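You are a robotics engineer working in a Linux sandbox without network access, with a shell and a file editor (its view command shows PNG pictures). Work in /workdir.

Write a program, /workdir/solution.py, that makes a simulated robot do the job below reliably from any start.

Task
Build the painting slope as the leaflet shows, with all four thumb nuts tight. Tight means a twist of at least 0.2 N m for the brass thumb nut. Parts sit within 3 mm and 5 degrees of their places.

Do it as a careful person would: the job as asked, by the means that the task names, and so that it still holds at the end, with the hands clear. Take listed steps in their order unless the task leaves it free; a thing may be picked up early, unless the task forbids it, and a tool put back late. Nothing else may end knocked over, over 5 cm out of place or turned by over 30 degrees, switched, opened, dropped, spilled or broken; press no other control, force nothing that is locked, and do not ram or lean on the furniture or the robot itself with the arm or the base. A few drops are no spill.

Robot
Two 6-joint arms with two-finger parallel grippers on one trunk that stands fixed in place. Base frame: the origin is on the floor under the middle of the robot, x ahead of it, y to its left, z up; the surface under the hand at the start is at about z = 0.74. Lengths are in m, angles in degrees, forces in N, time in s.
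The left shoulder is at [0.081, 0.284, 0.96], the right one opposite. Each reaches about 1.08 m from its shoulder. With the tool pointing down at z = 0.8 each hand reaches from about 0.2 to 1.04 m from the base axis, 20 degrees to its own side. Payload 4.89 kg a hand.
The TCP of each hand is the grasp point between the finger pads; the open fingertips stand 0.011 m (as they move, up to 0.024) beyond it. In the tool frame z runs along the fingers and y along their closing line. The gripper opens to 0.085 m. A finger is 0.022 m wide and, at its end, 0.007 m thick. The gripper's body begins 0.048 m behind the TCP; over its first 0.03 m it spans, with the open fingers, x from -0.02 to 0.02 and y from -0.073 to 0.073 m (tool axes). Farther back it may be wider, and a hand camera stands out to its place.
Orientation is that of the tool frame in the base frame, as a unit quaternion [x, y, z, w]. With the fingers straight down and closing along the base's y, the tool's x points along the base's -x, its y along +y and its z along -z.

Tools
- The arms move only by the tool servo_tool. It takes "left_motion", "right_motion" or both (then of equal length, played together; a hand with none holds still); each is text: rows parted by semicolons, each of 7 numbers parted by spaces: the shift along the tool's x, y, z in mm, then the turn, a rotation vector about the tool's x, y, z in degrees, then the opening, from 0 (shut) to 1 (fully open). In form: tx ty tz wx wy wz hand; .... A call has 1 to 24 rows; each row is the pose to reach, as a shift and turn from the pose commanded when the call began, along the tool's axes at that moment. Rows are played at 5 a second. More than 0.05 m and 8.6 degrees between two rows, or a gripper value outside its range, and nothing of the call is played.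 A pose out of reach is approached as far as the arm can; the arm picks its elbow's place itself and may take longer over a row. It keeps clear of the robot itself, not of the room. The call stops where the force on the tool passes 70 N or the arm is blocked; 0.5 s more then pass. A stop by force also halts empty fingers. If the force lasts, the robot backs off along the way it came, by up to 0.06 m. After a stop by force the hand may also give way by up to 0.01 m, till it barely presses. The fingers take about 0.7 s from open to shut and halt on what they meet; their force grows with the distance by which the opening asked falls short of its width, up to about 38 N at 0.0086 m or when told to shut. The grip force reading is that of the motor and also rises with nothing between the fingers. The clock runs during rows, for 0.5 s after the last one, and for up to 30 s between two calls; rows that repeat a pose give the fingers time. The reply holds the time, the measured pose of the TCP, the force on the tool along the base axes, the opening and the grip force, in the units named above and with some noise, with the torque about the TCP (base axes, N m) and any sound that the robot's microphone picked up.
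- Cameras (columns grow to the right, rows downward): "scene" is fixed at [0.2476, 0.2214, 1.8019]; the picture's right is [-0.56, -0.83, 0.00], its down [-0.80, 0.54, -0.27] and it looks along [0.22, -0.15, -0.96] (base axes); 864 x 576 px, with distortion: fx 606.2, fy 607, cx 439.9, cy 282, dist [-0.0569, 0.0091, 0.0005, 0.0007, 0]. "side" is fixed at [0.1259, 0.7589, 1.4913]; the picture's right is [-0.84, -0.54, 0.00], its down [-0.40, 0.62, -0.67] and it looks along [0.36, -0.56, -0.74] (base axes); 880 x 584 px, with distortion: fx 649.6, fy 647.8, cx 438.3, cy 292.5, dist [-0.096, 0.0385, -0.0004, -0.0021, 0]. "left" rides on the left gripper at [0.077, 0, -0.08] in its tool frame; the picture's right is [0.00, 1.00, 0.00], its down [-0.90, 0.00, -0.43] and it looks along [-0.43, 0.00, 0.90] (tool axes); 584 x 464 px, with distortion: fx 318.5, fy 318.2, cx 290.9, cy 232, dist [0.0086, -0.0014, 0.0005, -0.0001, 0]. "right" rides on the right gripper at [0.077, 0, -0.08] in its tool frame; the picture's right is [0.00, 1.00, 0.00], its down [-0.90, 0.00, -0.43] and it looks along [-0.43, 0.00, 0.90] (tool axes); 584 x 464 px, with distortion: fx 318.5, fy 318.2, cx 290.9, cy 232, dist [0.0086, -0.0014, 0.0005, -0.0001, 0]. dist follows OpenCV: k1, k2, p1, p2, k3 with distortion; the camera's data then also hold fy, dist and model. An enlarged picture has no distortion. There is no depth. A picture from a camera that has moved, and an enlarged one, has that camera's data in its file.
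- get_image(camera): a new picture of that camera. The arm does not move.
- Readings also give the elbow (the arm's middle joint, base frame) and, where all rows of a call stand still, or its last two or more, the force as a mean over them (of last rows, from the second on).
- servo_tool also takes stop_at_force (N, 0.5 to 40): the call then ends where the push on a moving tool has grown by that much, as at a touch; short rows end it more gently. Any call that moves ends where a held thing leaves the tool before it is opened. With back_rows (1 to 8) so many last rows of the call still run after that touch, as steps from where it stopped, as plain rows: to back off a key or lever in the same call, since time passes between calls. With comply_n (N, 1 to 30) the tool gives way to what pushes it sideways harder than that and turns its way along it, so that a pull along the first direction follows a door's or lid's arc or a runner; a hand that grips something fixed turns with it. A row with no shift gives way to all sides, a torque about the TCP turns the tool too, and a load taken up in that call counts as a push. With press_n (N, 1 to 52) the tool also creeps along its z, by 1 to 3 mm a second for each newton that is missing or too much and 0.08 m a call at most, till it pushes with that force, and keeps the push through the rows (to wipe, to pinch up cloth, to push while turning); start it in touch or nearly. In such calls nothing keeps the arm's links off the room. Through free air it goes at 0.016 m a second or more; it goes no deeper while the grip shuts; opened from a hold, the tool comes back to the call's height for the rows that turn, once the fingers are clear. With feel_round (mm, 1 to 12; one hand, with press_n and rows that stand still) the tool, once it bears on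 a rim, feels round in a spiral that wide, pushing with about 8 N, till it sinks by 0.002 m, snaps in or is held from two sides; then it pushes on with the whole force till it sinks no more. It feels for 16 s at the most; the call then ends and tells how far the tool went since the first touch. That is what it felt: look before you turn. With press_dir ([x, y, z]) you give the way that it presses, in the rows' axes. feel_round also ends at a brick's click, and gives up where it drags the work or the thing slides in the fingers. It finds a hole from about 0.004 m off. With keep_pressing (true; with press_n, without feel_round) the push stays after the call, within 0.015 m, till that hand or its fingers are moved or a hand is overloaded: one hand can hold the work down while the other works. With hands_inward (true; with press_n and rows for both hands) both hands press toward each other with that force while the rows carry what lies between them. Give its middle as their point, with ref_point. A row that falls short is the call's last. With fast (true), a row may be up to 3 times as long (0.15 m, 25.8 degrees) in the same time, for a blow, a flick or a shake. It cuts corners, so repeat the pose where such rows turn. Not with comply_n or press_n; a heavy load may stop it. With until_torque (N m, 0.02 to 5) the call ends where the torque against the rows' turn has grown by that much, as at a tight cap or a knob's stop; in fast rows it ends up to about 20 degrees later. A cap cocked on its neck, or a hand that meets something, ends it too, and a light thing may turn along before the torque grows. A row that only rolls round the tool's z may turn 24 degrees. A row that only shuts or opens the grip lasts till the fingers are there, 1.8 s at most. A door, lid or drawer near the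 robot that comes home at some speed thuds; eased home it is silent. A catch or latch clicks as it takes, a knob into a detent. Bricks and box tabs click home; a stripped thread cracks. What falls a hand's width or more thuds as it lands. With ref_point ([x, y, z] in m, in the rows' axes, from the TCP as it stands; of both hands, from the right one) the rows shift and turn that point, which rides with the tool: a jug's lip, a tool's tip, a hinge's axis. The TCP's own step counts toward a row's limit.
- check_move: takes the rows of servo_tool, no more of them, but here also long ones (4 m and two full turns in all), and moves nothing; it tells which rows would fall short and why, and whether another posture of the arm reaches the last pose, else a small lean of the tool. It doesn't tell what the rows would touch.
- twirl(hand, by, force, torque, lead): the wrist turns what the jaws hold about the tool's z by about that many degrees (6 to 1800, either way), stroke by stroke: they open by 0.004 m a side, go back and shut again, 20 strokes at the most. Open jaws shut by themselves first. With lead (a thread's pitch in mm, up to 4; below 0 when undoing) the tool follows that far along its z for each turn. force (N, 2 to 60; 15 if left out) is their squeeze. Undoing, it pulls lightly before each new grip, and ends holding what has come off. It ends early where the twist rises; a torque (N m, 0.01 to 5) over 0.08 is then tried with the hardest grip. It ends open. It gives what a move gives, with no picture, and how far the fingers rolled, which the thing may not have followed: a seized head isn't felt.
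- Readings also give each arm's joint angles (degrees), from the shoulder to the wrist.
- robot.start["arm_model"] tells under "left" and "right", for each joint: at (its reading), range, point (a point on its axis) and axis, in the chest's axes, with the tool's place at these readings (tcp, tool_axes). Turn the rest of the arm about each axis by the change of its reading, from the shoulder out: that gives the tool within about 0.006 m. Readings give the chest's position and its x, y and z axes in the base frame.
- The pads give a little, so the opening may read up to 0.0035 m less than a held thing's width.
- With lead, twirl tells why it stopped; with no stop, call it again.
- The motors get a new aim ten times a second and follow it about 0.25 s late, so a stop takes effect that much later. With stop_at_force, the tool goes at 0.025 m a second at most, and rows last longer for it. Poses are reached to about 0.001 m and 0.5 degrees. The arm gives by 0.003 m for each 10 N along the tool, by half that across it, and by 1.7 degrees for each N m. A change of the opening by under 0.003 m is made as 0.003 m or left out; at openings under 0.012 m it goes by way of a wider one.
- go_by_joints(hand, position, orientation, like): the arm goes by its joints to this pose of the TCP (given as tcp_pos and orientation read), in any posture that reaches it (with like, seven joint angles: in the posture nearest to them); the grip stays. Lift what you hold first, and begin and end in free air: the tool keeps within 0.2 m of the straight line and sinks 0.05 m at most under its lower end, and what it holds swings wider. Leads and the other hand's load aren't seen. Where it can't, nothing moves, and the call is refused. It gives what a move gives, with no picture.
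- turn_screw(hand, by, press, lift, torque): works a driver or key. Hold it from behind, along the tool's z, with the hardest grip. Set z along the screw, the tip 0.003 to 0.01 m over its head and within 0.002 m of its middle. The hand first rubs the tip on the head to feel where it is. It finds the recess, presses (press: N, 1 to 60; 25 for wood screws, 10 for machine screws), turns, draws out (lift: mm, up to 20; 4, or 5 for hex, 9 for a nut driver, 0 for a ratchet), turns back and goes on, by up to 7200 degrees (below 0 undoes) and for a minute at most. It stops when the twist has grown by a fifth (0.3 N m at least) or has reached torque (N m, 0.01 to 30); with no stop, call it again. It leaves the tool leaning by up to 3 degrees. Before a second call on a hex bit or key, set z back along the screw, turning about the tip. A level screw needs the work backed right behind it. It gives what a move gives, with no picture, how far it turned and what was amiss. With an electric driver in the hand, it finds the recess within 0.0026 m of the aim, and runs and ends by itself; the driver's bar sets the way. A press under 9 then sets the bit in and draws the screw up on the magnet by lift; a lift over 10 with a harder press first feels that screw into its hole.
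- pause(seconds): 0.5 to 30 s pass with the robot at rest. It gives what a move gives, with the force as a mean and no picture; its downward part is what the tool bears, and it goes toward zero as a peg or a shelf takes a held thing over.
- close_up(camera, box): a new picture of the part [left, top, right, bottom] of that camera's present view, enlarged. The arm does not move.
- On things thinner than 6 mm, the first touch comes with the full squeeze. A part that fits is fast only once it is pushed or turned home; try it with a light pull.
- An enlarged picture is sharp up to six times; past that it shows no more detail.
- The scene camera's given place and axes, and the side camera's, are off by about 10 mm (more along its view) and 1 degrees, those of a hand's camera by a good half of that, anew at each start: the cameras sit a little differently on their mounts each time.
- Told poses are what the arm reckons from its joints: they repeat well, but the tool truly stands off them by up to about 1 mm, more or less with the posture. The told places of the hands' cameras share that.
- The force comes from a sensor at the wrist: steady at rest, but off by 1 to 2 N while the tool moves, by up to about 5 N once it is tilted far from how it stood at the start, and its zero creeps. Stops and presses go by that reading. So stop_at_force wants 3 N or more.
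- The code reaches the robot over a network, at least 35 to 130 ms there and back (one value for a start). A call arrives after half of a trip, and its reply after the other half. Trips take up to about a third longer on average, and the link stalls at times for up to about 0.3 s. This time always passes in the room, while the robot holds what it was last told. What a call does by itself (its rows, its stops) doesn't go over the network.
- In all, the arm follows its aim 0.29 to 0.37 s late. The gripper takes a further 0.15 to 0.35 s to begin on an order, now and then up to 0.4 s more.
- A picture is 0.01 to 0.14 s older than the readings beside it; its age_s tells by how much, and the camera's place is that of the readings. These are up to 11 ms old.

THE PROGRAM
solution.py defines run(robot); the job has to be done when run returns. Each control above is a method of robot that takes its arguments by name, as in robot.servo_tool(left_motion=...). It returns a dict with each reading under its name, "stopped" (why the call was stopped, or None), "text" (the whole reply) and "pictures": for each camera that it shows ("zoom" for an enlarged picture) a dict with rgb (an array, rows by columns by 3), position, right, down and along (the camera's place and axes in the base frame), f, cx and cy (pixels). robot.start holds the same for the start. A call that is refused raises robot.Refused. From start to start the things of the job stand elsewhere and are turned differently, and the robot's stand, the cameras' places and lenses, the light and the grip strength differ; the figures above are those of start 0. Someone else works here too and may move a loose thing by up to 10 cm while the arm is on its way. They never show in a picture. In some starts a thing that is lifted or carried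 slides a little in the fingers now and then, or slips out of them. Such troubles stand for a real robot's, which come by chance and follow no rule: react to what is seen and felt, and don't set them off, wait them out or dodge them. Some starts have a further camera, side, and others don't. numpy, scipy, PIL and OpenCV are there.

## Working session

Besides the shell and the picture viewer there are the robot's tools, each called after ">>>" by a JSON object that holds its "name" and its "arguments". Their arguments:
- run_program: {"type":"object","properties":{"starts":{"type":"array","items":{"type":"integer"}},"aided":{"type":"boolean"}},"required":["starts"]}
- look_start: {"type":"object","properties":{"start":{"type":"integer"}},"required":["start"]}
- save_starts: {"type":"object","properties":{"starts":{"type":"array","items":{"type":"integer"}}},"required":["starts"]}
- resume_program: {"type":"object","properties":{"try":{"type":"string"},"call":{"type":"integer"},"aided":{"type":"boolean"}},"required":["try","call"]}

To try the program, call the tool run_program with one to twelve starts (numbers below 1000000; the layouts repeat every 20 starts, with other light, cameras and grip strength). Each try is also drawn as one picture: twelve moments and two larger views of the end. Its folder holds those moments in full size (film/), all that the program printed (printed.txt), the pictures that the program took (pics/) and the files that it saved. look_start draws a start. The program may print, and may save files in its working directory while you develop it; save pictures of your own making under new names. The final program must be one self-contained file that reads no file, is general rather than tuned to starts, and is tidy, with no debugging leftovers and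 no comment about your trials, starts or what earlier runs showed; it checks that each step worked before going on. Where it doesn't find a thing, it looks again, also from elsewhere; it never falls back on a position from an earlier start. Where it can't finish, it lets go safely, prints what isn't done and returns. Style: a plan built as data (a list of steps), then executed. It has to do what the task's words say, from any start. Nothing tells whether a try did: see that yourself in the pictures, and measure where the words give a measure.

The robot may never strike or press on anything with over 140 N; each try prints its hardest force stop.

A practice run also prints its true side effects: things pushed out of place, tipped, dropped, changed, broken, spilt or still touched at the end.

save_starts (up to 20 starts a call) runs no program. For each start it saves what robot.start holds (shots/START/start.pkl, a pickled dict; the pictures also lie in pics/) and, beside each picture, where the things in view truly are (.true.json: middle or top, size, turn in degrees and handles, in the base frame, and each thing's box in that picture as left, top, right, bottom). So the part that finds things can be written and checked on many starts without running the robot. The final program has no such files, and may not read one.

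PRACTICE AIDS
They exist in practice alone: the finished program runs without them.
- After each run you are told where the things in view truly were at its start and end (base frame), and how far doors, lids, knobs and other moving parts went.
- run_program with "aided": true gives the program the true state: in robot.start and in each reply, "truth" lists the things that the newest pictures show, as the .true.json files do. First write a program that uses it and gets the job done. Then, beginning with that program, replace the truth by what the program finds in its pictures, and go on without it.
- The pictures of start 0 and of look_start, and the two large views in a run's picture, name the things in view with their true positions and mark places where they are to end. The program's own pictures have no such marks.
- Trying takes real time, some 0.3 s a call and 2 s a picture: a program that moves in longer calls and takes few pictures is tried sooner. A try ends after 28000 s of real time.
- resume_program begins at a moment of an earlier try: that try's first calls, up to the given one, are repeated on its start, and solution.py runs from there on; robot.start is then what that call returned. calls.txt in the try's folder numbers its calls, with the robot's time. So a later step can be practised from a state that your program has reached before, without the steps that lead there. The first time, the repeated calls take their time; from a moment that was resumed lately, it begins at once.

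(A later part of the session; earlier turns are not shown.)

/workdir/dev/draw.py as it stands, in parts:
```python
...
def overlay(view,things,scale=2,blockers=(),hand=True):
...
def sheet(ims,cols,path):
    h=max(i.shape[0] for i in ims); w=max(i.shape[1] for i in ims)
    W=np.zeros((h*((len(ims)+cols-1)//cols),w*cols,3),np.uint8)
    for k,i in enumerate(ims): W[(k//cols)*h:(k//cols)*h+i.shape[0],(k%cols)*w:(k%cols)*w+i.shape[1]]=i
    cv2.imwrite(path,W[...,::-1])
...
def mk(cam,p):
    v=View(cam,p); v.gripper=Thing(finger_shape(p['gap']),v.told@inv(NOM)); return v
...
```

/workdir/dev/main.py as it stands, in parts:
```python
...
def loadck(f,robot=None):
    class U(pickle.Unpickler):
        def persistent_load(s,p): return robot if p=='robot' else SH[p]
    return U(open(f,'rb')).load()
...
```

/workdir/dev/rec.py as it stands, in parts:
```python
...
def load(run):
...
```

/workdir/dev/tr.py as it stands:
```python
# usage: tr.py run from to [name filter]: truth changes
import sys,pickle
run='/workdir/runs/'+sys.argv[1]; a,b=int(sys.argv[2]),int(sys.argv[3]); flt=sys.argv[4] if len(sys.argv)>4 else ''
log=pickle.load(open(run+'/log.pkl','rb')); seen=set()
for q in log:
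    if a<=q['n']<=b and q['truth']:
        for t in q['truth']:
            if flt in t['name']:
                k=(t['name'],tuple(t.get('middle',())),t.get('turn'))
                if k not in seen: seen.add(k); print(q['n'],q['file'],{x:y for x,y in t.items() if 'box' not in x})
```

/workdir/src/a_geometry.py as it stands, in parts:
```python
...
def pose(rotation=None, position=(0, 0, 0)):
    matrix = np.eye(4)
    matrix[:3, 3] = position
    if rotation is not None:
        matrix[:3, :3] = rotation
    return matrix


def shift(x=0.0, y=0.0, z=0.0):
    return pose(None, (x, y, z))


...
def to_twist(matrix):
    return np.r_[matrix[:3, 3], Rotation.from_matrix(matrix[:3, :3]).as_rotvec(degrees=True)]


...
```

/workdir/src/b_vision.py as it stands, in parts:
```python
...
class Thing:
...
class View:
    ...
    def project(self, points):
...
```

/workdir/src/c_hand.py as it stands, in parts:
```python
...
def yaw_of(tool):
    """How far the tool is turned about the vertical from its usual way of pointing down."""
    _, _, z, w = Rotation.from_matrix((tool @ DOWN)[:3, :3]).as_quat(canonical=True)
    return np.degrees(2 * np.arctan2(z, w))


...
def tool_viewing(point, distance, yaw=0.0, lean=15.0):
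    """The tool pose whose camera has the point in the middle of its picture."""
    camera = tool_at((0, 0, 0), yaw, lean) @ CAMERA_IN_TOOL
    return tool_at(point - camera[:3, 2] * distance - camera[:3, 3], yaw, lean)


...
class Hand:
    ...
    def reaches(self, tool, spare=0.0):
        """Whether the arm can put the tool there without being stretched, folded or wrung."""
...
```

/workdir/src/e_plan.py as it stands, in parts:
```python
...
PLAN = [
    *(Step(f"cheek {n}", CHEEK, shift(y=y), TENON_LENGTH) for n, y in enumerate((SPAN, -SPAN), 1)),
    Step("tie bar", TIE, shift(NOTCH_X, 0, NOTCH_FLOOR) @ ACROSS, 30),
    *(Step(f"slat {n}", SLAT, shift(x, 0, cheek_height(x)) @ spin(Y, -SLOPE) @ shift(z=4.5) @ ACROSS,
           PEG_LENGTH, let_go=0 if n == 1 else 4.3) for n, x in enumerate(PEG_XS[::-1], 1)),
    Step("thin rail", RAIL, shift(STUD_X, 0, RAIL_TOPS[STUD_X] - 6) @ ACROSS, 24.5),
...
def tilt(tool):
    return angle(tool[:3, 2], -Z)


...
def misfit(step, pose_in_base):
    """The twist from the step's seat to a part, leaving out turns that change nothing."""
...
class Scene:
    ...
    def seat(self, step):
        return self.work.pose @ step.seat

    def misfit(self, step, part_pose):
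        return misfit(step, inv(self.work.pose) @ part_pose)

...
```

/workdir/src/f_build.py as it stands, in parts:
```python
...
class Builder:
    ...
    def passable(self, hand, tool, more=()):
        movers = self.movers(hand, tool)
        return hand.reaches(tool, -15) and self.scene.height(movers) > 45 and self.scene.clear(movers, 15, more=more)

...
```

```bash
cd /workdir; grep -v "^again\|^gap\|stays" runs/012_start3/out.txt | sed -n '/== 5/,$p' | cut -c1-200 | head -70; echo; cat runs/012_start7/out.txt | head -40 | cut -c1-200
```

```text
== 5 slat 3 call 214  real 324 cpu 51
slat 3: no slat is in sight and in reach
== 5 slat 3 call 214 lost real 326 cpu 53
work found 0.82 [-0.23 -0.4  -0.01  0.07  0.08  0.02]
  loose slat [565.67 190.1  752.62] 0.32
  loose slat [540.61 166.85 753.43] 1.21
  loose slat [540.19 218.23 753.49] 1.34
  loose thin rail [362.78   5.37 754.58] 5.99
  loose thick ledge [415.52   5.6  762.72] 1.41
  loose nut [ 630.13 -314.8   755.86] 3.27
  loose nut [ 681.34 -346.57  756.09] 2.8
  loose nut [ 533.35 -357.79  756.02] 3.15
  loose nut [ 400.67 -329.44  756.68] 3.12
== 5 slat 3 call 235  real 362 cpu 67
slat 3: no slat is in sight and in reach
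== 5 slat 3 call 235 lost real 364 cpu 69
work found 0.82 [ 0.16  0.   -0.05  0.01 -0.01 -0.01]
  loose slat [565.68 190.13 752.61] 0.28
  loose slat [540.73 218.29 752.46] 0.21
  loose slat [540.59 166.8  753.11] 0.68
  loose thin rail [363.04   5.25 754.5 ] 7.67
  loose thick ledge [415.38   5.39 762.5 ] 1.47
  loose nut [ 630.14 -314.74  756.12] 2.68
  loose nut [ 533.11 -357.61  756.2 ] 1.53
  loose nut [ 400.74 -329.51  756.8 ] 3.8
  loose nut [ 681.32 -346.51  756.3 ] 2.53
== 5 slat 3 call 255  real 403 cpu 83
slat 3: no slat is in sight and in reach
== 5 slat 3 call 255 lost real 405 cpu 84
work found 0.81 [-0.08  0.12 -0.22 -0.02  0.09 -0.01]
  loose slat [565.61 190.26 752.82] 0.22
  loose slat [540.74 218.45 752.26] 0.36
  loose slat [540.43 166.71 753.46] 1.49
  loose thin rail [362.9    5.22 754.88] 6.37
  loose thick ledge [415.35   5.24 762.42] 1.44
  loose nut [ 681.77 -346.88  755.69] 6.13
  loose nut [ 630.26 -314.84  755.74] 2.23
  loose nut [ 532.79 -357.68  756.03] 3.3
  loose nut [ 399.77 -330.41  755.45] 6.32
== 5 slat 3 call 275  real 444 cpu 99
slat 3: no slat is in sight and in reach
== 5 slat 3 call 275 lost real 446 cpu 100
work found 0.82 [ 0.   -0.15  0.11  0.01 -0.07  0.03]
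  loose slat [540.26 218.31 752.87] 1.36
  loose slat [565.58 190.03 752.48] 0.76
  loose slat [540.57 166.86 752.84] 0.79
  loose thick ledge [415.45   5.44 762.03] 1.25
  loose thin rail [362.63   5.39 754.53] 5.79
  loose nut [ 681.31 -346.62  756.15] 3.23
  loose nut [ 630.31 -315.1   755.72] 5.09
  loose nut [ 533.05 -358.04  755.82] 4.75
  loose nut [ 400.6  -329.46  756.8 ] 3.06
== 5 slat 3 call 295  real 486 cpu 115
slat 3: no slat is in sight and in reach
== 5 slat 3 call 295 lost real 488 cpu 116
work found 0.82 [ 0.08  0.04  0.07  0.01  0.   -0.02]
  loose slat [565.79 190.07 752.71] 0.45
  loose slat [540.72 218.33 752.47] 0.41
  loose slat [540.55 166.77 753.68] 0.56
  loose thin rail [362.9    5.32 754.43] 7.33
  loose thick ledge [415.32   5.53 762.2 ] 1.17
  loose nut [ 630.22 -314.85  755.94] 3.36
  loose nut [ 681.36 -346.67  756.2 ] 3.57
  loose nut [ 533.05 -357.63  756.19] 2.22
  loose nut [ 400.63 -329.42  756.67] 3.89
== 5 slat 3 call 315  real 528 cpu 132
slat 3: no slat is in sight and in reach
== 5 slat 3 call 315 lost real 530 cpu 133
work found 0.81 [-0.14  0.15 -0.16 -0.03  0.05  0.  ]
  loose slat [540.84 218.47 752.45] 0.2

== 0 cheek 1 call 0 lost real 0 cpu 1
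calibrated left 12 0.95 [-0.11  4.57  4.38  0.69 -0.14 -0.26] [752.19 -18.14 765.2    0.11   1.15   3.43]
cheek 1: the right arm has no free way
== 0 cheek 1 call 38 lost real 49 cpu 8
calibrated left 12 0.95 [-0.29  4.77  4.22  0.7  -0.11 -0.23] [752.22 -18.14 765.34   0.09   1.15   3.41]
cheek 1: the right arm has no free way
== 0 cheek 1 call 75 lost real 98 cpu 14
calibrated left 12 0.94 [-0.29  4.68  4.2   0.69 -0.13 -0.21] [752.16 -18.33 765.51   0.09   1.16   3.38]
cheek 1: the right arm has no free way
== 0 cheek 1 call 112 lost real 145 cpu 21
calibrated left 12 0.95 [-0.3   4.52  4.4   0.66 -0.13 -0.21] [752.2  -18.36 765.28   0.07   1.16   3.37]
cheek 1: the right arm has no free way
== 0 cheek 1 call 149 lost real 189 cpu 28
calibrated left 12 0.94 [-0.3   4.7   4.08  0.68 -0.13 -0.24] [752.15 -18.28 765.62   0.07   1.17   3.41]
cheek 1: the right arm has no free way
== 0 cheek 1 call 186 lost real 235 cpu 35
calibrated left 12 0.94 [-0.26  4.54  4.4   0.68 -0.12 -0.21] [752.22 -18.23 765.32   0.11   1.13   3.39]
cheek 1: the right arm has no free way
== 0 cheek 1 call 223 lost real 278 cpu 41
calibrated left 12 0.94 [-0.    4.53  4.46  0.68 -0.14 -0.21] [752.19 -18.09 765.11   0.03   1.11   3.36]
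cheek 1: the right arm has no free way
== 0 cheek 1 call 260 lost real 321 cpu 47
calibrated left 12 0.95 [-0.12  4.87  4.51  0.73 -0.14 -0.26] [752.24 -18.22 765.18   0.11   1.2    3.43]
cheek 1: the right arm has no free way
UNDONE ['cheek 1', 'cheek 2', 'tie bar', 'slat 1', 'slat 2', 'slat 3', 'slat 4', 'slat 5', 'thin rail', 'thick ledge', 'thumb nut 1', 'thumb nut 2', 'thumb nut 3', 'thumb nut 4']
```

```bash
cd /workdir; sed -i "s/t.get('middle',())),t.get('turn')/t.get('centre',())),t.get('yaw')/" dev/tr.py; python dev/tr.py 012_start2 335 395 nut | cut -c1-250;python dev/tr.py 012_start2 335 395 ledge | cut -c1-250;  grep -v "^again\|^gap\|stays\|loose [nt]" runs/012_start4/out.txt | sed -n '/== 5/,$p' | cut -c1-170 | sed 's/stopped in row.*got/STOP/' | head -130
```

```text
336 pics/336_right.png {'name': 'brass thumb nut', 'centre': [0.5, -0.38, 0.756], 'size': [0.026, 0.026, 0.014], 'yaw': 90.0, 'tilt': 0, 'foot_top_z': [0.749, 0.763]}
336 pics/336_right.png {'name': 'brass thumb nut', 'centre': [0.583, -0.135, 0.828], 'size': [0.026, 0.026, 0.014], 'yaw': 96.0, 'tilt': 1, 'foot_top_z': [0.821, 0.835]}
336 pics/336_right.png {'name': 'brass thumb nut', 'centre': [0.621, -0.372, 0.756], 'size': [0.026, 0.026, 0.014], 'yaw': -104.0, 'tilt': 0, 'foot_top_z': [0.749, 0.763]}
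336 pics/336_right.png {'name': 'brass thumb nut', 'centre': [0.597, -0.43, 0.749], 'size': [0.026, 0.026, 0.014], 'yaw': -93.0, 'tilt': 17, 'foot_top_z': [0.738, 0.76]}
354 pics/354_right.png {'name': 'brass thumb nut', 'centre': [0.582, -0.135, 0.814], 'size': [0.026, 0.026, 0.014], 'yaw': 77.0, 'tilt': 0, 'foot_top_z': [0.807, 0.821]}
380 pics/380_right.png {'name': 'brass thumb nut', 'centre': [0.582, -0.134, 0.814], 'size': [0.026, 0.026, 0.014], 'yaw': 70.0, 'tilt': 0, 'foot_top_z': [0.807, 0.821]}
393 pics/393_right.png {'name': 'brass thumb nut', 'centre': [0.582, -0.136, 0.836], 'size': [0.026, 0.026, 0.014], 'yaw': 71.0, 'tilt': 7, 'foot_top_z': [0.827, 0.845]}
336 pics/336_right.png {'name': 'thick ledge', 'centre': [0.583, -0.045, 0.795], 'size': [0.23, 0.024, 0.024], 'yaw': -90.0, 'tilt': 0, 'foot_top_z': [0.783, 0.807]}
354 pics/354_right.png {'name': 'thick ledge', 'centre': [0.583, -0.045, 0.795], 'size': [0.23, 0.024, 0.024], 'yaw': -91.0, 'tilt': 0, 'foot_top_z': [0.783, 0.807]}
380 pics/380_right.png {'name': 'thick ledge', 'centre': [0.583, -0.044, 0.795], 'size': [0.23, 0.024, 0.024], 'yaw': -91.0, 'tilt': 0, 'foot_top_z': [0.783, 0.807]}
393 pics/393_right.png {'name': 'thick ledge', 'centre': [0.579, -0.047, 0.814], 'size': [0.23, 0.024, 0.024], 'yaw': -90.0, 'tilt': 7, 'foot_top_z': [0.796, 0.832]}
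== 5 slat 3 call 173  real 238 cpu 31
inspected left slat 0.96 [590.31 217.58 754.27] [ 0.04 -0.09 -0.18] 0.48
grasp left 486.32 True 32 [-10.     0.    24.84   0.     0.     0.  ] 0.05
held 0.91 0.67 [ 0.59  0.61 -0.24 -0.08 -0.43 -0.03] 20.0
slat 3: the left arm was stopped: stopped in row 24 (left hand): the held thing left the tool; the commanded pose is now the measured one
== 5 slat 3 call 185 lost real 254 cpu 32
work found 0.74 [ 0.36  0.2  -0.42  0.12 -0.16  0.01]
  loose slat [590.35 168.71 754.32] 0.6
  loose slat [590.57 119.86 753.7 ] 1.03
  loose slat [620.76  39.88 810.96] 38.26
== 5 slat 3 call 208  real 293 cpu 48
inspected left slat 0.77 [620.3   39.84 811.86] [-0.46 -0.03  0.9 ] 39.87
grasp left 1560.41 False 27.3 [ 50.    20.49   7.46 -70.     0.     0.  ] 87.5
slat 3: the fingers missed the slat
== 5 slat 3 call 217 lost real 310 cpu 50
work found 0.73 [-0.26 -0.11 -0.11 -0.22 -0.21  0.08]
  loose slat [590.47 168.89 753.7 ] 0.53
  loose slat [590.63 119.7  754.19] 0.49
  loose slat [653.12 -41.79 795.23] 90.62
== 5 slat 3 call 240  real 353 cpu 65
inspected left slat 0.94 [590.42 168.58 753.64] [-0.06 -0.3  -0.06] 0.13
grasp left 492.04 True 32 [-10.     0.    24.84   0.     0.     0.  ] 0.06
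held 0.91 0.69 [ 0.49  0.32 -0.16 -0.05 -0.04 -0.09] 20.0
held 0.87 0.59 [-0.42  0.13  0.05 -0.06 -0.06  0.04] 20.0
work 0.78 0.73 [-0.22 -0.4  -0.01  0.15  0.35 -0.01]
off [-0.92  0.07  0.8   0.31 -0.19  0.28]
held 0.93 0.86 [ 0.19 -0.08 -0.76  0.1   1.56  0.02] 20.0
work 0.72 0.69 [ 0.12  0.65  0.16 -0.04  0.04  0.  ]
off [ 0.32 -0.26  0.42  0.24  2.16 -0.34]
held 0.91 0.85 [-0.21  0.01  0.01  0.1   1.47 -0.09] 20.0
work 0.75 0.77 [ 0.12 -0.56  0.11  0.03  0.02 -0.05]
off [-0.23  0.14  1.27  0.3   1.75 -0.14]
down STOP [-0.
held 0.91 0.78 [-0.35  0.    0.07 -0.08  4.93 -0.  ] 20.0
work 0.77 0.67 [ 0.1   0.76 -0.08 -0.06  0.03  0.11]
off [-0.28 -0.05 -0.09  0.01  5.54 -0.18]
held 0.9 0.77 [-0.15  0.04  0.05  0.12  1.96 -0.07] 20.0
work 0.76 0.65 [-0.21 -0.46 -0.11  0.01 -0.01 -0.12]
off [-0.45  0.56  1.71  0.05  2.35 -0.27]
held 0.88 0.73 [-0.68 -0.02 -0.02  0.06  2.82 -0.07] 20.0
work 0.77 0.69 [-0.34 -0.07 -0.17  0.03 -0.02 -0.05]
off [-0.88  0.24  0.78  0.27  2.88 -0.25]
down STOP [-0.
held 0.91 0.76 [ 0.35 -0.   -0.6  -0.01  4.47 -0.05] 20.0
work 0.75 0.77 [0.39 0.21 0.16 0.03 0.   0.04]
off [ 0.19 -0.3  -2.03  0.26  5.45 -0.02]
held 0.91 0.75 [-0.74  0.    0.26 -0.03  1.07 -0.04] 20.0
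work 0.76 0.77 [ 0.03  0.03  0.04 -0.   -0.02 -0.04]
off [-1.23  0.62  3.12  0.18  1.49 -0.14]
held 0.9 0.74 [-0.15  0.01 -0.16  0.14  2.82  0.17] 20.0
work 0.78 0.77 [ 0.06 -0.27 -0.34 -0.02 -0.01 -0.02]
off [-0.6   0.76  0.63  0.2   3.02  0.03]
down STOP [-0.
slat 3: the slat does not go in
== 5 slat 3 call 276 lost real 415 cpu 69
work found 0.75 [-0.04  0.58  0.26 -0.1  -0.22  0.15]
  loose slat [531.   181.75 753.24] 1.48
  loose slat [590.57 119.72 753.91] 0.17
  loose slat [653.32 -35.61 792.04] 88.27
== 5 slat 3 call 301  real 464 cpu 85
inspected left slat 0.96 [531.08 181.47 754.24] [ 0.07 -0.28  0.99] 0.26
grasp left 474.31 True 32 [ 10.    -0.    24.84   0.     0.   180.  ] 0.06
held 0.9 0.62 [-0.2  -0.54 -0.35  0.07  0.37 -0.02] 20.0
held 0.87 0.64 [ 0.36 -0.15 -0.01  0.05 -0.02  0.03] 20.0
work 0.76 0.71 [-0.3  -0.34 -0.06  0.05  0.26 -0.06]
off [ 0.75 -0.6  -0.24 -0.35 -0.24  0.23]
held 0.92 0.85 [-0.12 -0.   -0.23 -0.21 -2.04  0.  ] 20.0
work 0.77 0.66 [ 0.15  0.15  0.08 -0.01  0.01 -0.01]
off [-0.47 -0.9   0.84 -0.28 -2.56  0.28]
held 0.92 0.87 [ 0.24 -0.01 -0.02 -0.23 -2.19 -0.09] 20.0
work 0.78 0.66 [ 0.04 -0.24  0.07  0.02  0.03 -0.01]
off [ 0.03 -0.59  1.14 -0.48 -2.51 -0.17]
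held 0.91 0.83 [ 0.8   0.03  0.05 -0.15 -2.35 -0.06] 20.0
work 0.77 0.64 [ 0.11  0.3  -0.08 -0.03  0.03 -0.04]
off [ 1.1  -0.78  1.02 -0.19 -2.6   0.02]
down STOP [-0.
held 0.91 0.75 [-0.28  0.01 -0.41 -0.06 -4.94 -0.01] 20.0
work 0.76 0.64 [ 0.2  -0.11 -0.03 -0.01  0.02  0.03]
off [ 0.04  0.23 -0.7  -0.33 -5.79 -0.11]
held 0.9 0.75 [ 0.61  0.02  0.06  0.13 -2.07 -0.12] 20.0
work 0.76 0.74 [-0.24 -0.25  0.14  0.05 -0.02 -0.11]
off [ 0.95 -0.06  1.58  0.53 -2.61 -0.25]
held 0.9 0.75 [-0.25 -0.03 -0.2  -0.21 -3.3   0.07] 20.0
work 0.78 0.76 [ 0.03  0.12 -0.26  0.01 -0.05 -0.04]
off [ 0.17 -0.61  0.24 -0.04 -3.31  0.03]
down STOP [-0.
held 0.9 0.74 [ 0.21  0.02 -0.47 -0.11 -4.65 -0.13] 20.0
work 0.74 0.7 [0.04 0.08 0.06 0.01 0.02 0.05]
off [ 0.27 -0.06 -1.05  0.06 -5.8   0.  ]
held 0.89 0.75 [ 0.53  0.02 -0.25  0.12 -1.44 -0.06] 20.0
work 0.79 0.77 [-0.07 -0.35  0.06 -0.01  0.01 -0.01]
off [ 1.1  -0.15  2.47 -0.24 -1.85 -0.57]
held 0.9 0.76 [-0.6   0.03 -0.87  0.03 -3.54 -0.11] 20.0
work 0.82 0.78 [ 0.1   0.19  0.18 -0.    0.02  0.  ]
off [-0.39 -0.65 -0.44 -0.2  -3.37 -0.24]
down STOP [-1.
slat 3: the slat does not go in
== 5 slat 3 call 338 lost real 528 cpu 90
work found 0.75 [ 0.31  0.63 -0.07 -0.01 -0.3   0.23]
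  loose slat [531.19 181.6  754.07] 0.23
  loose slat [590.75 119.8  754.13] 1.32
  loose slat [654.79 -39.09 800.49] 89.25
== 5 slat 3 call 364  real 575 cpu 105
inspected left slat 0.8 [590.45 119.59 754.13] [-0.3  -0.21 -0.  ] 0.16
grasp left 498.77 True 32 [-10.     0.    24.84   0.     0.     0.  ] 0.04
held 0.89 0.58 [ 0.49  0.04 -0.75 -0.05 -0.08 -0.03] 20.0
held 0.84 0.73 [-2.11  0.16 -5.31  0.45 19.74 -0.14] 20.0
work 0.11 0.03 [ 3.69  1.44 -0.79  0.03  0.04  0.49]
slat 3: the base is no longer where it was seen
== 5 slat 3 call 378 lost real 606 cpu 109
work found 0.77 [  24.51 -114.51   -0.54    0.09   -0.      4.95]
  loose slat [548.   102.47 753.72] 0.71
  loose slat [531.96 259.78 753.67] 0.03
  loose slat [ 691.72 -152.73  819.85] 16.29
== 5 slat 3 call 403  real 654 cpu 124
inspected left slat 0.96 [532.11 259.49 754.17] [ 0.16 -0.29  0.5 ] 0.15
grasp left 489.02 True 32 [-10.     0.    24.84   0.     0.     0.  ] -0.17
held 0.9 0.6 [ 0.25 -0.43 -0.2   0.04 -0.35 -0.1 ] 20.0
held 0.8 0.47 [-0.36  0.16 -0.42 -0.03  0.32  0.04] 20.0
work 0.78 0.77 [-0.37 -0.42  0.61 -0.08  0.29 -0.12]
off [-0.44  1.03 -0.85  0.22  0.48  0.15]
held 0.9 0.81 [-0.6   0.01  0.11  0.24  5.52  0.05] 20.0
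work 0.73 0.75 [ 0.24  0.19  0.2   0.    0.08 -0.03]
off [-0.05  1.46  5.79  0.56  5.63  0.29]
held 0.92 0.83 [-0.2   0.04 -0.25  0.6   2.18  0.19] 20.0
work 0.66 0.66 [-0.02 -0.24 -0.11  0.02  0.03  0.02]
off [-0.34  0.14  0.7   0.68  2.69  0.44]
held 0.91 0.76 [ 0.42  0.02 -0.17  0.52  1.31  0.07] 20.0
work 0.68 0.67 [-0.37  0.11  0.06  0.02  0.   -0.02]
off [ 0.75 -0.78  0.18  0.35  1.52  0.06]
```

View /workdir/runs/012_start4/film.png

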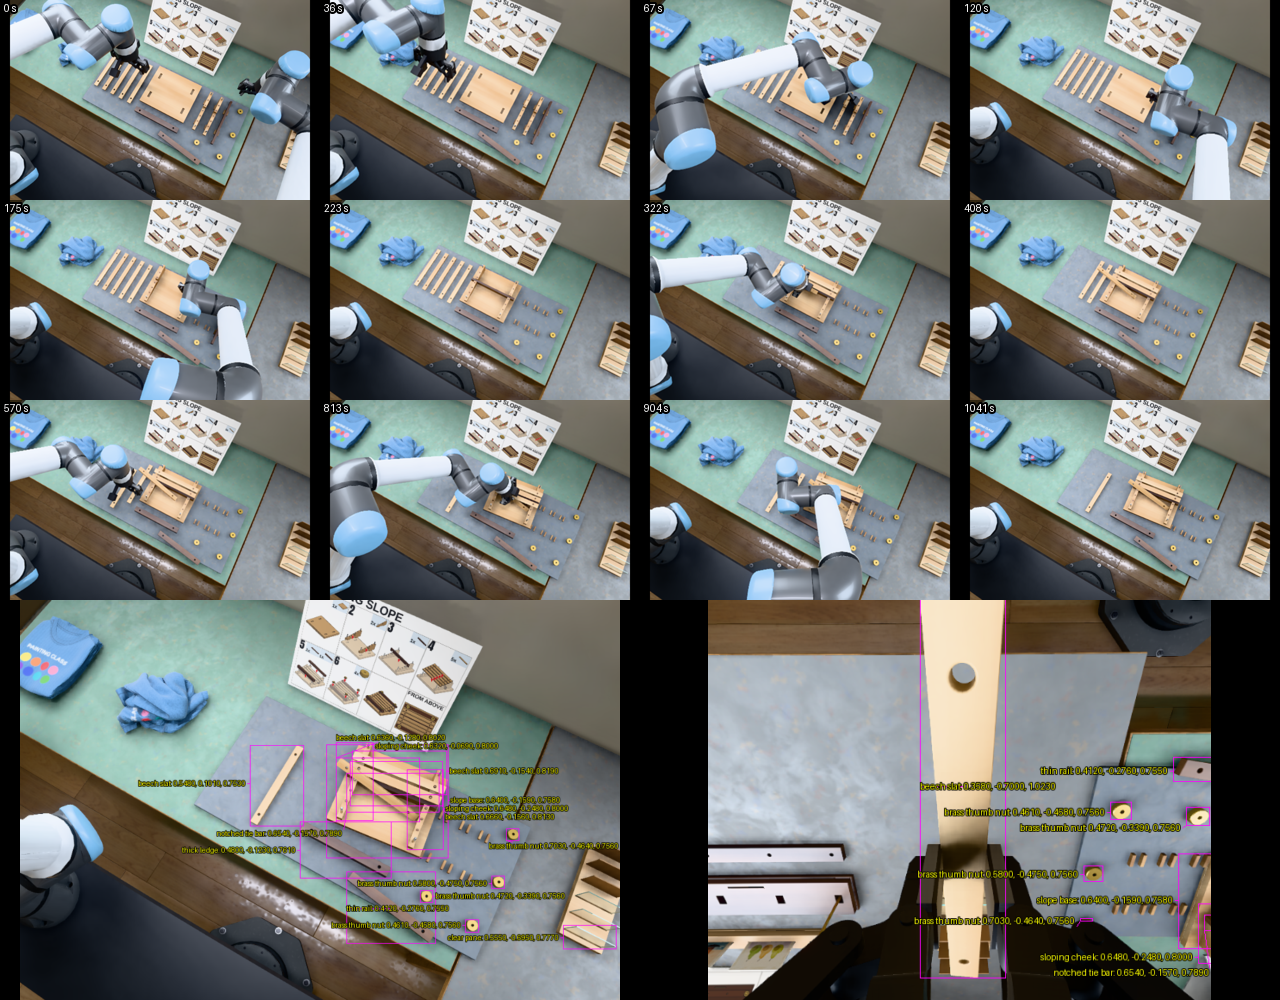

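```bash
cd /workdir; sed -n '183,186p;208,218p;372,381p' runs/012_start4/calls.log | cut -c1-260; python dev/tr.py 012_start4 364 390 base | cut -c1-220; python dev/tr.py 012_start4 180 390 slat | cut -c1-220 | awk '!/0.753\]/' | head -30; cd runs/012_start4/pics; ls | awk -F_ '$1>=205 && $1<=220 || $1>=372 && $1<=380' | tr '\n' ' '
```

```text
183 249s(1.7) servo_tool ['left'] {'stop_at_force': 12} p[580.1, 217.2, 803.6] F[-0.1, 0.0, -0.6] T[-0.02, -0.01, -0.02] g20.0 
184 250s(0.8) get_image [] {'camera': 'left'} 
185 254s(3.7) servo_tool ['left'] {} p[597.4, -8.0, 860.9] F[1.0, -0.4, 0.1] T[0.02, 0.14, 0.01] g0.0 STOP stopped in row 24 (left hand): the held thing left the tool; the commanded pose is now the measured one 
186 255s(0.9) pause [] {'seconds': 0.5} 
208 277s(0.7) get_image [] {'camera': 'left'} 
209 301s(6.7) servo_tool ['left'] {} p[550.1, 12.2, 966.3] F[-0.3, 0.1, -0.1] T[0.0, -0.06, 0.0] g85.3 
210 302s(1.1) get_image [] {'camera': 'left'} 
211 303s(1.0) servo_tool ['left'] {} p[690.1, 5.8, 965.9] F[0.1, 0.2, -0.3] T[-0.03, 0.0, 0.0] g85.3 
212 303s(0.7) get_image [] {'camera': 'left'} 
213 306s(1.7) servo_tool ['left'] {} p[594.1, 90.0, 860.4] F[1.4, -1.2, -0.5] T[0.11, 0.13, 0.1] g27.2 
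214 307s(0.7) get_image [] {'camera': 'left'} 
215 308s(0.5) servo_tool ['left'] {} p[600.8, 89.7, 849.2] F[1.1, -1.0, 0.1] T[0.09, 0.14, 0.08] g27.2 
216 308s(0.7) servo_tool ['left'] {'stop_at_force': 6} p[611.5, 89.4, 830.2] F[0.9, -0.9, 0.0] T[0.08, 0.1, 0.07] g27.2 
217 310s(1.8) servo_tool ['left'] {} p[611.2, 89.1, 830.7] F[1.4, 0.0, 2.0] T[-0.02, 0.11, 0.06] g8.8 
218 312s(1.4) pause [] {'seconds': 0.5} 
372 590s(0.7) servo_tool ['left'] {'stop_at_force': 6} p[580.5, 118.5, 778.4] F[-0.6, -0.4, 0.2] T[0.06, -0.09, 0.0] g32.0 
373 591s(1.4) servo_tool ['left'] {} p[580.5, 118.5, 778.5] F[-0.7, -0.7, 0.2] T[0.1, -0.09, 0.01] g20.0 
374 593s(1.7) servo_tool ['left'] {'stop_at_force': 12} p[581.0, 119.1, 803.4] F[-0.3, -0.4, -0.4] T[0.06, -0.05, -0.01] g20.0 
375 594s(0.7) get_image [] {'camera': 'left'} 
376 604s(9.5) servo_tool ['left'] {} p[600.5, -31.1, 862.8] F[0.3, 6.8, 4.1] T[-0.18, -0.07, 0.27] g20.0 
377 605s(1.3) servo_tool ['left'] {} p[600.5, -31.0, 862.6] F[0.4, 6.5, 4.0] T[-0.15, -0.05, 0.26] g20.0 
378 606s(0.8) get_image [] {'camera': 'left'} 
379 607s(1.4) pause [] {'seconds': 0.5} 
380 608s(1.2) pause [] {'seconds': 0.5} 
381 612s(3.4) servo_tool ['left'] {'stop_at_force': 15} p[599.3, -33.3, 900.4] F[0.5, -1.1, -0.4] T[0.15, 0.06, 0.02] g20.0 
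364 pics/364_left.png {'name': 'slope base', 'centre': [0.615, -0.045, 0.758], 'size': [0.24, 0.21, 0.018], 'yaw': -90.0, 'tilt': 0, 'foot_top_z': [0.749, 0.767]}
378 pics/378_left.png {'name': 'slope base', 'centre': [0.64, -0.159, 0.758], 'size': [0.24, 0.21, 0.018], 'yaw': -85.0, 'tilt': 0, 'foot_top_z': [0.749, 0.767]}
184 pics/184_left.png {'name': 'beech slat', 'centre': [0.59, 0.217, 0.779], 'size': [0.23, 0.02, 0.009], 'yaw': 0.0, 'tilt': 0, 'foot_top_z': [0.774, 0.783]}
184 pics/184_left.png {'name': 'beech slat', 'centre': [0.64, -0.045, 0.812], 'size': [0.23, 0.02, 0.009], 'yaw': -90.0, 'tilt': 15, 'foot_top_z': [0.806, 0.819]}
184 pics/184_left.png {'name': 'beech slat', 'centre': [0.666, -0.045, 0.82], 'size': [0.23, 0.02, 0.009], 'yaw': -90.0, 'tilt': 15, 'foot_top_z': [0.813, 0.827]}
193 pics/193_right.png {'name': 'beech slat', 'centre': [0.62, 0.038, 0.811], 'size': [0.23, 0.02, 0.009], 'yaw': -92.0, 'tilt': 42, 'foot_top_z': [0.801, 0.821]}
193 pics/193_right.png {'name': 'beech slat', 'centre': [0.64, -0.045, 0.813], 'size': [0.23, 0.02, 0.009], 'yaw': -90.0, 'tilt': 15, 'foot_top_z': [0.805, 0.82]}
225 pics/225_right.png {'name': 'beech slat', 'centre': [0.616, 0.032, 0.81], 'size': [0.23, 0.02, 0.009], 'yaw': -98.0, 'tilt': 28, 'foot_top_z': [0.767, 0.852]}
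225 pics/225_right.png {'name': 'beech slat', 'centre': [0.666, -0.045, 0.819], 'size': [0.23, 0.02, 0.009], 'yaw': -90.0, 'tilt': 15, 'foot_top_z': [0.813, 0.826]}
251 pics/251_left.png {'name': 'beech slat', 'centre': [0.59, 0.167, 0.778], 'size': [0.23, 0.02, 0.009], 'yaw': 0.0, 'tilt': 0, 'foot_top_z': [0.774, 0.783]}
251 pics/251_left.png {'name': 'beech slat', 'centre': [0.616, 0.032, 0.809], 'size': [0.23, 0.02, 0.009], 'yaw': -97.0, 'tilt': 29, 'foot_top_z': [0.767, 0.852]}
254 pics/254_left.png {'name': 'beech slat', 'centre': [0.605, -0.044, 0.837], 'size': [0.23, 0.02, 0.009], 'yaw': -90.0, 'tilt': 15, 'foot_top_z': [0.83, 0.844]}
254 pics/254_left.png {'name': 'beech slat', 'centre': [0.616, 0.029, 0.808], 'size': [0.23, 0.02, 0.009], 'yaw': -97.0, 'tilt': 29, 'foot_top_z': [0.767, 0.85]}
256 pics/256_left.png {'name': 'beech slat', 'centre': [0.61, -0.045, 0.818], 'size': [0.23, 0.02, 0.009], 'yaw': -90.0, 'tilt': 16, 'foot_top_z': [0.805, 0.83]}
256 pics/256_left.png {'name': 'beech slat', 'centre': [0.616, 0.028, 0.814], 'size': [0.23, 0.02, 0.009], 'yaw': -93.0, 'tilt': 15, 'foot_top_z': [0.799, 0.828]}
258 pics/258_left.png {'name': 'beech slat', 'centre': [0.61, -0.044, 0.819], 'size': [0.23, 0.02, 0.009], 'yaw': -90.0, 'tilt': 16, 'foot_top_z': [0.807, 0.83]}
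258 pics/258_left.png {'name': 'beech slat', 'centre': [0.616, 0.029, 0.814], 'size': [0.23, 0.02, 0.009], 'yaw': -93.0, 'tilt': 16, 'foot_top_z': [0.801, 0.827]}
262 pics/262_left.png {'name': 'beech slat', 'centre': [0.61, -0.044, 0.817], 'size': [0.23, 0.02, 0.009], 'yaw': -89.0, 'tilt': 16, 'foot_top_z': [0.799, 0.835]}
262 pics/262_left.png {'name': 'beech slat', 'centre': [0.615, 0.028, 0.811], 'size': [0.23, 0.02, 0.009], 'yaw': -95.0, 'tilt': 18, 'foot_top_z': [0.777, 0.845]}
262 pics/262_left.png {'name': 'beech slat', 'centre': [0.639, -0.044, 0.813], 'size': [0.23, 0.02, 0.009], 'yaw': -90.0, 'tilt': 15, 'foot_top_z': [0.806, 0.82]}
262 pics/262_left.png {'name': 'beech slat', 'centre': [0.666, -0.044, 0.82], 'size': [0.23, 0.02, 0.009], 'yaw': -90.0, 'tilt': 15, 'foot_top_z': [0.813, 0.827]}
264 pics/264_left.png {'name': 'beech slat', 'centre': [0.61, -0.044, 0.818], 'size': [0.23, 0.02, 0.009], 'yaw': -90.0, 'tilt': 15, 'foot_top_z': [0.807, 0.83]}
264 pics/264_left.png {'name': 'beech slat', 'centre': [0.613, 0.028, 0.813], 'size': [0.23, 0.02, 0.009], 'yaw': -99.0, 'tilt': 16, 'foot_top_z': [0.796, 0.83]}
264 pics/264_left.png {'name': 'beech slat', 'centre': [0.666, -0.044, 0.819], 'size': [0.23, 0.02, 0.009], 'yaw': -90.0, 'tilt': 15, 'foot_top_z': [0.813, 0.826]}
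270 pics/270_left.png {'name': 'beech slat', 'centre': [0.611, -0.044, 0.815], 'size': [0.23, 0.02, 0.009], 'yaw': -88.0, 'tilt': 16, 'foot_top_z': [0.797, 0.833]}
270 pics/270_left.png {'name': 'beech slat', 'centre': [0.612, 0.028, 0.811], 'size': [0.23, 0.02, 0.009], 'yaw': -100.0, 'tilt': 17, 'foot_top_z': [0.781, 0.84]}
270 pics/270_left.png {'name': 'beech slat', 'centre': [0.639, -0.044, 0.812], 'size': [0.23, 0.02, 0.009], 'yaw': -90.0, 'tilt': 15, 'foot_top_z': [0.805, 0.819]}
272 pics/272_left.png {'name': 'beech slat', 'centre': [0.61, -0.044, 0.82], 'size': [0.23, 0.02, 0.009], 'yaw': -90.0, 'tilt': 15, 'foot_top_z': [0.81, 0.83]}
272 pics/272_left.png {'name': 'beech slat', 'centre': [0.61, 0.028, 0.812], 'size': [0.23, 0.02, 0.009], 'yaw': -105.0, 'tilt': 16, 'foot_top_z': [0.793, 0.831]}
274 pics/274_left.png {'name': 'beech slat', 'centre': [0.611, -0.044, 0.817], 'size': [0.23, 0.02, 0.009], 'yaw': -89.0, 'tilt': 15, 'foot_top_z': [0.804, 0.831]}
274 pics/274_left.png {'name': 'beech slat', 'centre': [0.61, 0.028, 0.812], 'size': [0.23, 0.02, 0.009], 'yaw': -104.0, 'tilt': 16, 'foot_top_z': [0.79, 0.834]}
286 pics/286_right.png {'name': 'beech slat', 'centre': [0.613, 0.026, 0.808], 'size': [0.23, 0.02, 0.009], 'yaw': -99.0, 'tilt': 20, 'foot_top_z': [0.767, 0.849]}
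206_left.json 206_left.png 208_left.json 208_left.png 210_left.json 210_left.png 215_left.json 215_left.png 375_left.json 375_left.png 377_left.json 377_left.png 379_left.json 379_left.png 
```

```bash
cd /workdir; sed -n '34,42p' runs/012_start7/calls.log | cut -c1-200; cat > /tmp/t1.py <<'EOF'
import sys; sys.path[:0]=['/workdir/dev','/workdir/src']
from main import *
from f_build import *
b,lost,n=loadck('/workdir/runs/012_start7/ck38.pkl')
h=b.hands[0]; print(h.aim[:3,3],yaw_of(h.aim),tilt(h.aim),b.passable(h,h.aim), h.reaches(h.aim))
print(b.scene.leaflet.pose[:3,3],b.scene.work.pose[:3,3])
work=b.scene.work
for x, y, away, yaw, lean in ((0, 0, 290, -80, -15), (0, 0, 270, -80, 15), (-40, -110, 300, 0, 10),(0, 0, 270, 0, 15), (-30, 0, 290, 0, -10), (-40, 110, 300, 0, 10),(0, 0, 270, 80, 15), (0, 0, 290, 80, -15)):
  for nearer in (0,40,80):
    tool=tool_viewing(work.pose[:3, 3] + (x - nearer, y + nearer * h.sign / 2, 0), away, yaw, lean)
    print(yaw,lean,nearer,tool[:3,3],h.reaches(tool),b.passable(h,tool),h.reaches(shift(z=1050-tool[2,3])@tool,-15))
EOF
python /tmp/t1.py
```

```text
34 43s(0.7) get_image [] {'camera': 'left'} 
35 44s(0.9) servo_tool ['left'] {} p[697.4, -93.8, 928.8] F[0.5, -0.4, 0.5] T[0.05, 0.06, 0.03] g85.3 
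36 45s(1.0) get_image [] {'camera': 'left'} 
37 47s(2.3) servo_tool ['left'] {} p[379.9, 627.1, 1049.2] F[0.6, -0.4, 0.6] T[0.05, 0.09, 0.0] g85.3 
38 48s(1.1) servo_tool ['left'] {} p[348.7, 700.0, 1049.4] F[0.0, -0.8, -0.1] T[0.12, 0.0, 0.0] g85.3 
39 50s(0.6) pause [] {'seconds': 0.5} 
40 50s(0.4) pause [] {'seconds': 0.5} 
41 52s(1.5) servo_tool ['right'] {} p[480.3, -319.4, 1100.6] F[-0.2, 0.0, 0.0] T[0.0, -0.07, -0.02] g85.3 
42 53s(1.0) get_image [] {'camera': 'right'} 
[ 350. -700. 1050.] 0.0 0.0 True True
[883.88  14.1  741.06] [752.19 -18.14 765.2 ]
-80 -15 0 [735.98  73.8  928.28] True True False
-80 -15 40 [695.98  53.8  928.28] True True True
-80 -15 80 [655.98  33.8  928.28] True True True
-80 15 0 [752.94 -22.42 933.45] True True True
-80 15 40 [712.94 -42.42 933.45] True True True
-80 15 80 [672.94 -62.42 933.45] True True True
0 10 0 [ 693.82 -128.14  962.09] True True True
0 10 40 [ 653.82 -148.14  962.09] True True True
0 10 80 [ 613.82 -168.14  962.09] True True True
0 15 0 [756.53 -18.14 933.45] True True False
0 15 40 [716.53 -38.14 933.45] True True True
0 15 80 [676.53 -58.14 933.45] True True True
0 -10 0 [643.4  -18.14 935.8 ] True True True
0 -10 40 [603.4  -38.14 935.8 ] True True True
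0 -10 80 [563.4  -58.14 935.8 ] True True True
0 10 0 [693.82  91.86 962.09] True True True
0 10 40 [653.82  71.86 962.09] True True True
0 10 80 [613.82  51.86 962.09] True True True
80 15 0 [752.94 -13.87 933.45] True True True
80 15 40 [712.94 -33.87 933.45] True True True
80 15 80 [672.94 -53.87 933.45] True True True
80 -15 0 [ 735.98 -110.09  928.28] True True True
80 -15 40 [ 695.98 -130.09  928.28] True True True
80 -15 80 [ 655.98 -150.09  928.28] True True True
```

```bash
cd /workdir; cat > /tmp/t2.py <<'EOF'
import sys; sys.path[:0]=['/workdir/dev','/workdir/src']
from main import *
from f_build import *
from rec import load
from draw import overlay,sheet,mk
b,lost,n=loadck('/workdir/runs/012_start2/ck369.pkl')
h=b.hands[0]; L={q['n']:q for q in load('/workdir/runs/012_start2')}
views=[mk(h.camera,L[k]) for k in (380,382)]
work=b.scene.work; step=PLAN[10]
work.pose=fit(work.shape, work.pose, views, (2, 2, 1, 0.3, 0.3, 0.7)).pose
print(to_twist(work.pose))
for rise in (-1,0,2):
    f=fit(NUT,b.scene.seat(step)@shift(z=rise),views,(0.7,0.7,2,1.5,1.5,.5),[work]); print(f.score,b.scene.misfit(step,f.pose),f.doubt)
ims=[]
for P in (b.scene.seat(step),f.pose):
  for v in views:
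    im=overlay(v,[Thing(NUT,P)],8,[work]); c=(v.project(P[None,:3,3])[0]*8).astype(int)
    ims.append(im[c[1]-230:c[1]+230,c[0]-230:c[0]+230])
sheet(ims,2,'/workdir/pics/o.png')
EOF
python /tmp/t2.py
```

```text
[664.68 -44.31 767.28   0.02  -0.08  -0.45]
0.7963189461870915 [-0.4   0.2   1.78  0.32  0.    0.  ] [0.21 0.14 0.39 1.18 1.08 0.5 ]
0.8013802620986448 [-0.47  0.21  1.94  0.32  0.    0.  ] [0.21 0.14 0.39 1.17 1.08 0.5 ]
0.801144106872079 [-0.59  0.24  2.25  0.3   0.    0.  ] [0.2  0.13 0.38 1.15 1.08 0.5 ]
```

View /workdir/pics/o.png

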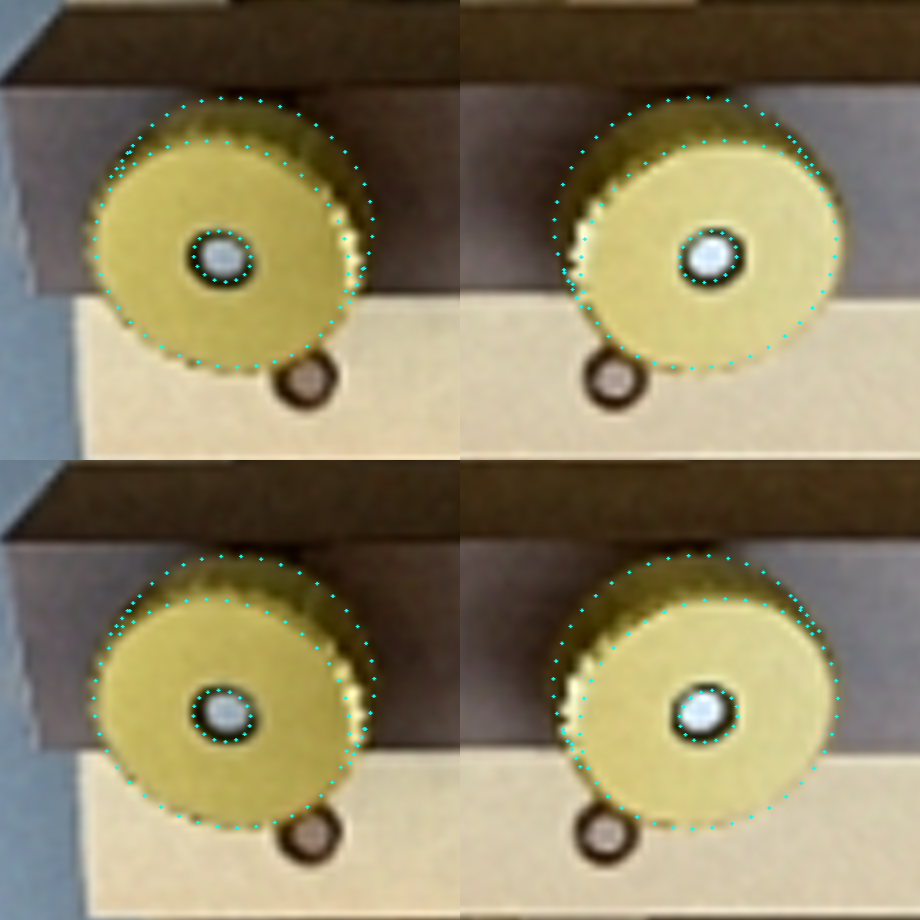

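```bash
cd /workdir; cat dev/data.py dev/t_insp.py; python - <<'EOF'
import sys; sys.path[:0]=['/workdir/dev','/workdir/src']
from rec import load
for r in ('012_start2','010_start20','009_start2'):
    L=load('/workdir/runs/'+r); print(r,[(q['n'],q['name']) for q in L if 'nut' in q['name'] or r.startswith('010')][:60])
EOF
```

```text
import sys; sys.path[:0]=['/workdir/dev','/workdir/src']
from draw import *; import rec,glob
KINDS=(("base",BASE,9,90),("cheek",CHEEK,-33,90),("tie",TIE,0,0),("slat",SLAT,0,0),("rail",RAIL,0,0),("ledge",LEDGE,0,0),("nut",NUT,2,0))
def truths(T):
    out=[]
    for t in T:
        for key,shape,dz,turn in KINDS:
            if key in t['name']:
                th=Thing(shape,pose(None,np.array(t['centre'])*1000+(0,0,dz))@spin(Z,t['yaw']+turn)); th.tilt=t['tilt']
                if not any(o.shape is shape and norm(o.pose[:3,3]-th.pose[:3,3])<8 for o in out): out.append(th)
    return out
def get(s,cal=True):
    run='/workdir/runs/010_start%d'%s; L=rec.load(run); M=pickle.load(open(run+'/mounts.pkl','rb')); cams={k:Camera(k) for k in M}
    if cal:
        for k in M: cams[k].mount=M[k]
    T=pickle.load(open(run+'/truth.pkl','rb'))
    return L,cams,truths(T),T
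STARTS=[20,21,23,25,27,30,33,35,36,38]
from data import *
from d_find import *
import time,d_find
SH={s.name:s for s in(BASE,LEAFLET,MAT,CHEEK,SLAT,TIE,RAIL,LEDGE,NUT)}
only=os.environ.get('ONLY') if (os:=__import__('os')) else None
d_find.DEBUG=bool(only)
for s in map(int,sys.argv[1:]):
    L,cams,th,T=get(s); inv_,M=pickle.load(open('/tmp/inv%d.pkl'%s,'rb'))
    for k in M: cams[k].mount=M[k]
    things=[Thing(SH[n],p) for n,p in inv_]; base,leaf,mat=things[:3]; line='%d'%s; t0=time.time()
    for name in dict.fromkeys(q['name'] for q in L if '|' in q['name']):
        if only and only not in name: continue
        V=[mk(cams[q['cam']],q) for q in L if q['name']==name]; n,x,y=name.split('|'); p=np.array([int(x),int(y)])
        o=min(th,key=lambda o:norm(o.pose[:2,3]-p)); r=min(things[3:],key=lambda t:norm(t.middle-o.middle))
        if norm(r.middle-o.middle)>20: r=o
        t,m=recognise(r,list(family_of(r.shape)),V,[x for x in things if x is not r and x is not mat],mat,True)
        d=norm(t.middle-o.middle); tl=angle(t.pose[:3,2],Z)
        if t.shape in(SLAT,RAIL,LEDGE): tl=min(tl,180-tl)
        bad=o.shape is not t.shape or d>2.2 or abs(tl-o.tilt)>4
        line+=' %s%s:%.2f'%('!'*int(bad),t.shape.name[:4],m)+('(%s %d,%.1f,%.0f/%.0f)'%(name,len(V),d,tl,o.tilt) if bad or o.tilt>3 else '')
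    print(line,'%.0fs'%(time.time()-t0))
012_start2 [(323, 'thumb nut 1'), (325, 'thumb nut 1'), (327, 'thumb nut 1'), (332, 'thumb nut 1'), (334, 'thumb nut 1'), (336, 'thumb nut 1'), (354, 'thumb nut 1'), (356, 'thumb nut 1'), (358, 'thumb nut 1'), (360, 'thumb nut 1'), (363, 'thumb nut 1'), (365, 'thumb nut 1'), (367, 'thumb nut 1'), (369, 'thumb nut 1'), (380, 'thumb nut 1'), (382, 'thumb nut 1'), (384, 'thumb nut 1'), (386, 'thumb nut 1'), (388, 'thumb nut 1'), (393, 'thumb nut 1'), (400, 'thumb nut 1'), (402, 'thumb nut 1'), (404, 'thumb nut 1'), (406, 'thumb nut 1'), (409, 'thumb nut 1'), (411, 'thumb nut 1'), (413, 'thumb nut 1'), (415, 'thumb nut 1'), (423, 'thumb nut 1'), (425, 'thumb nut 1'), (427, 'thumb nut 1'), (429, 'thumb nut 1'), (431, 'thumb nut 1'), (436, 'thumb nut 1'), (438, 'thumb nut 1'), (448, 'thumb nut 1'), (450, 'thumb nut 1'), (452, 'thumb nut 1'), (454, 'thumb nut 1'), (457, 'thumb nut 1'), (459, 'thumb nut 1'), (461, 'thumb nut 1'), (463, 'thumb nut 1'), (468, 'thumb nut 1'), (470, 'thumb nut 1'), (472, 'thumb nut 1'), (474, 'thumb nut 1'), (477, 'thumb nut 1'), (479, 'thumb nut 1'), (481, 'thumb nut 1'), (483, 'thumb nut 1'), (488, 'thumb nut 1'), (490, 'thumb nut 1'), (492, 'thumb nut 1'), (494, 'thumb nut 1'), (497, 'thumb nut 1'), (499, 'thumb nut 1'), (501, 'thumb nut 1'), (503, 'thumb nut 1'), (508, 'thumb nut 1')]
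010_start20 [(3, 'survey'), (5, 'survey'), (7, 'survey'), (9, 'survey'), (12, 'survey'), (14, 'survey'), (16, 'survey'), (18, 'survey'), (20, 'cal'), (22, 'cal'), (24, 'cal'), (26, 'cal'), (28, 'cal'), (30, 'cal'), (32, 'cal'), (34, 'cal'), (38, 'cal'), (40, 'cal'), (42, 'cal'), (44, 'cal'), (46, 'cal'), (48, 'cal'), (50, 'cal'), (52, 'cal'), (54, 'nut|400|-230'), (56, 'nut|400|-230'), (58, 'nut|530|-230'), (60, 'nut|530|-230'), (62, 'nut|661|-214'), (64, 'nut|661|-214'), (66, 'tie bar|550|-175'), (68, 'tie bar|550|-175'), (70, 'nut|348|-138'), (72, 'nut|348|-138'), (74, 'cheek|550|-125'), (76, 'cheek|550|-125'), (78, 'cheek|550|-70'), (80, 'cheek|550|-70'), (83, 'thick ledge|415|105'), (85, 'thick ledge|415|105'), (88, 'thin rail|321|246'), (90, 'slat|540|268'), (92, 'slat|540|268'), (94, 'slat|540|317'), (96, 'slat|540|317'), (98, 'slat|540|366'), (100, 'slat|540|366'), (102, 'slat|540|415'), (104, 'slat|540|415'), (106, 'slat|461|486'), (108, 'slat|461|486')]
009_start2 []
```

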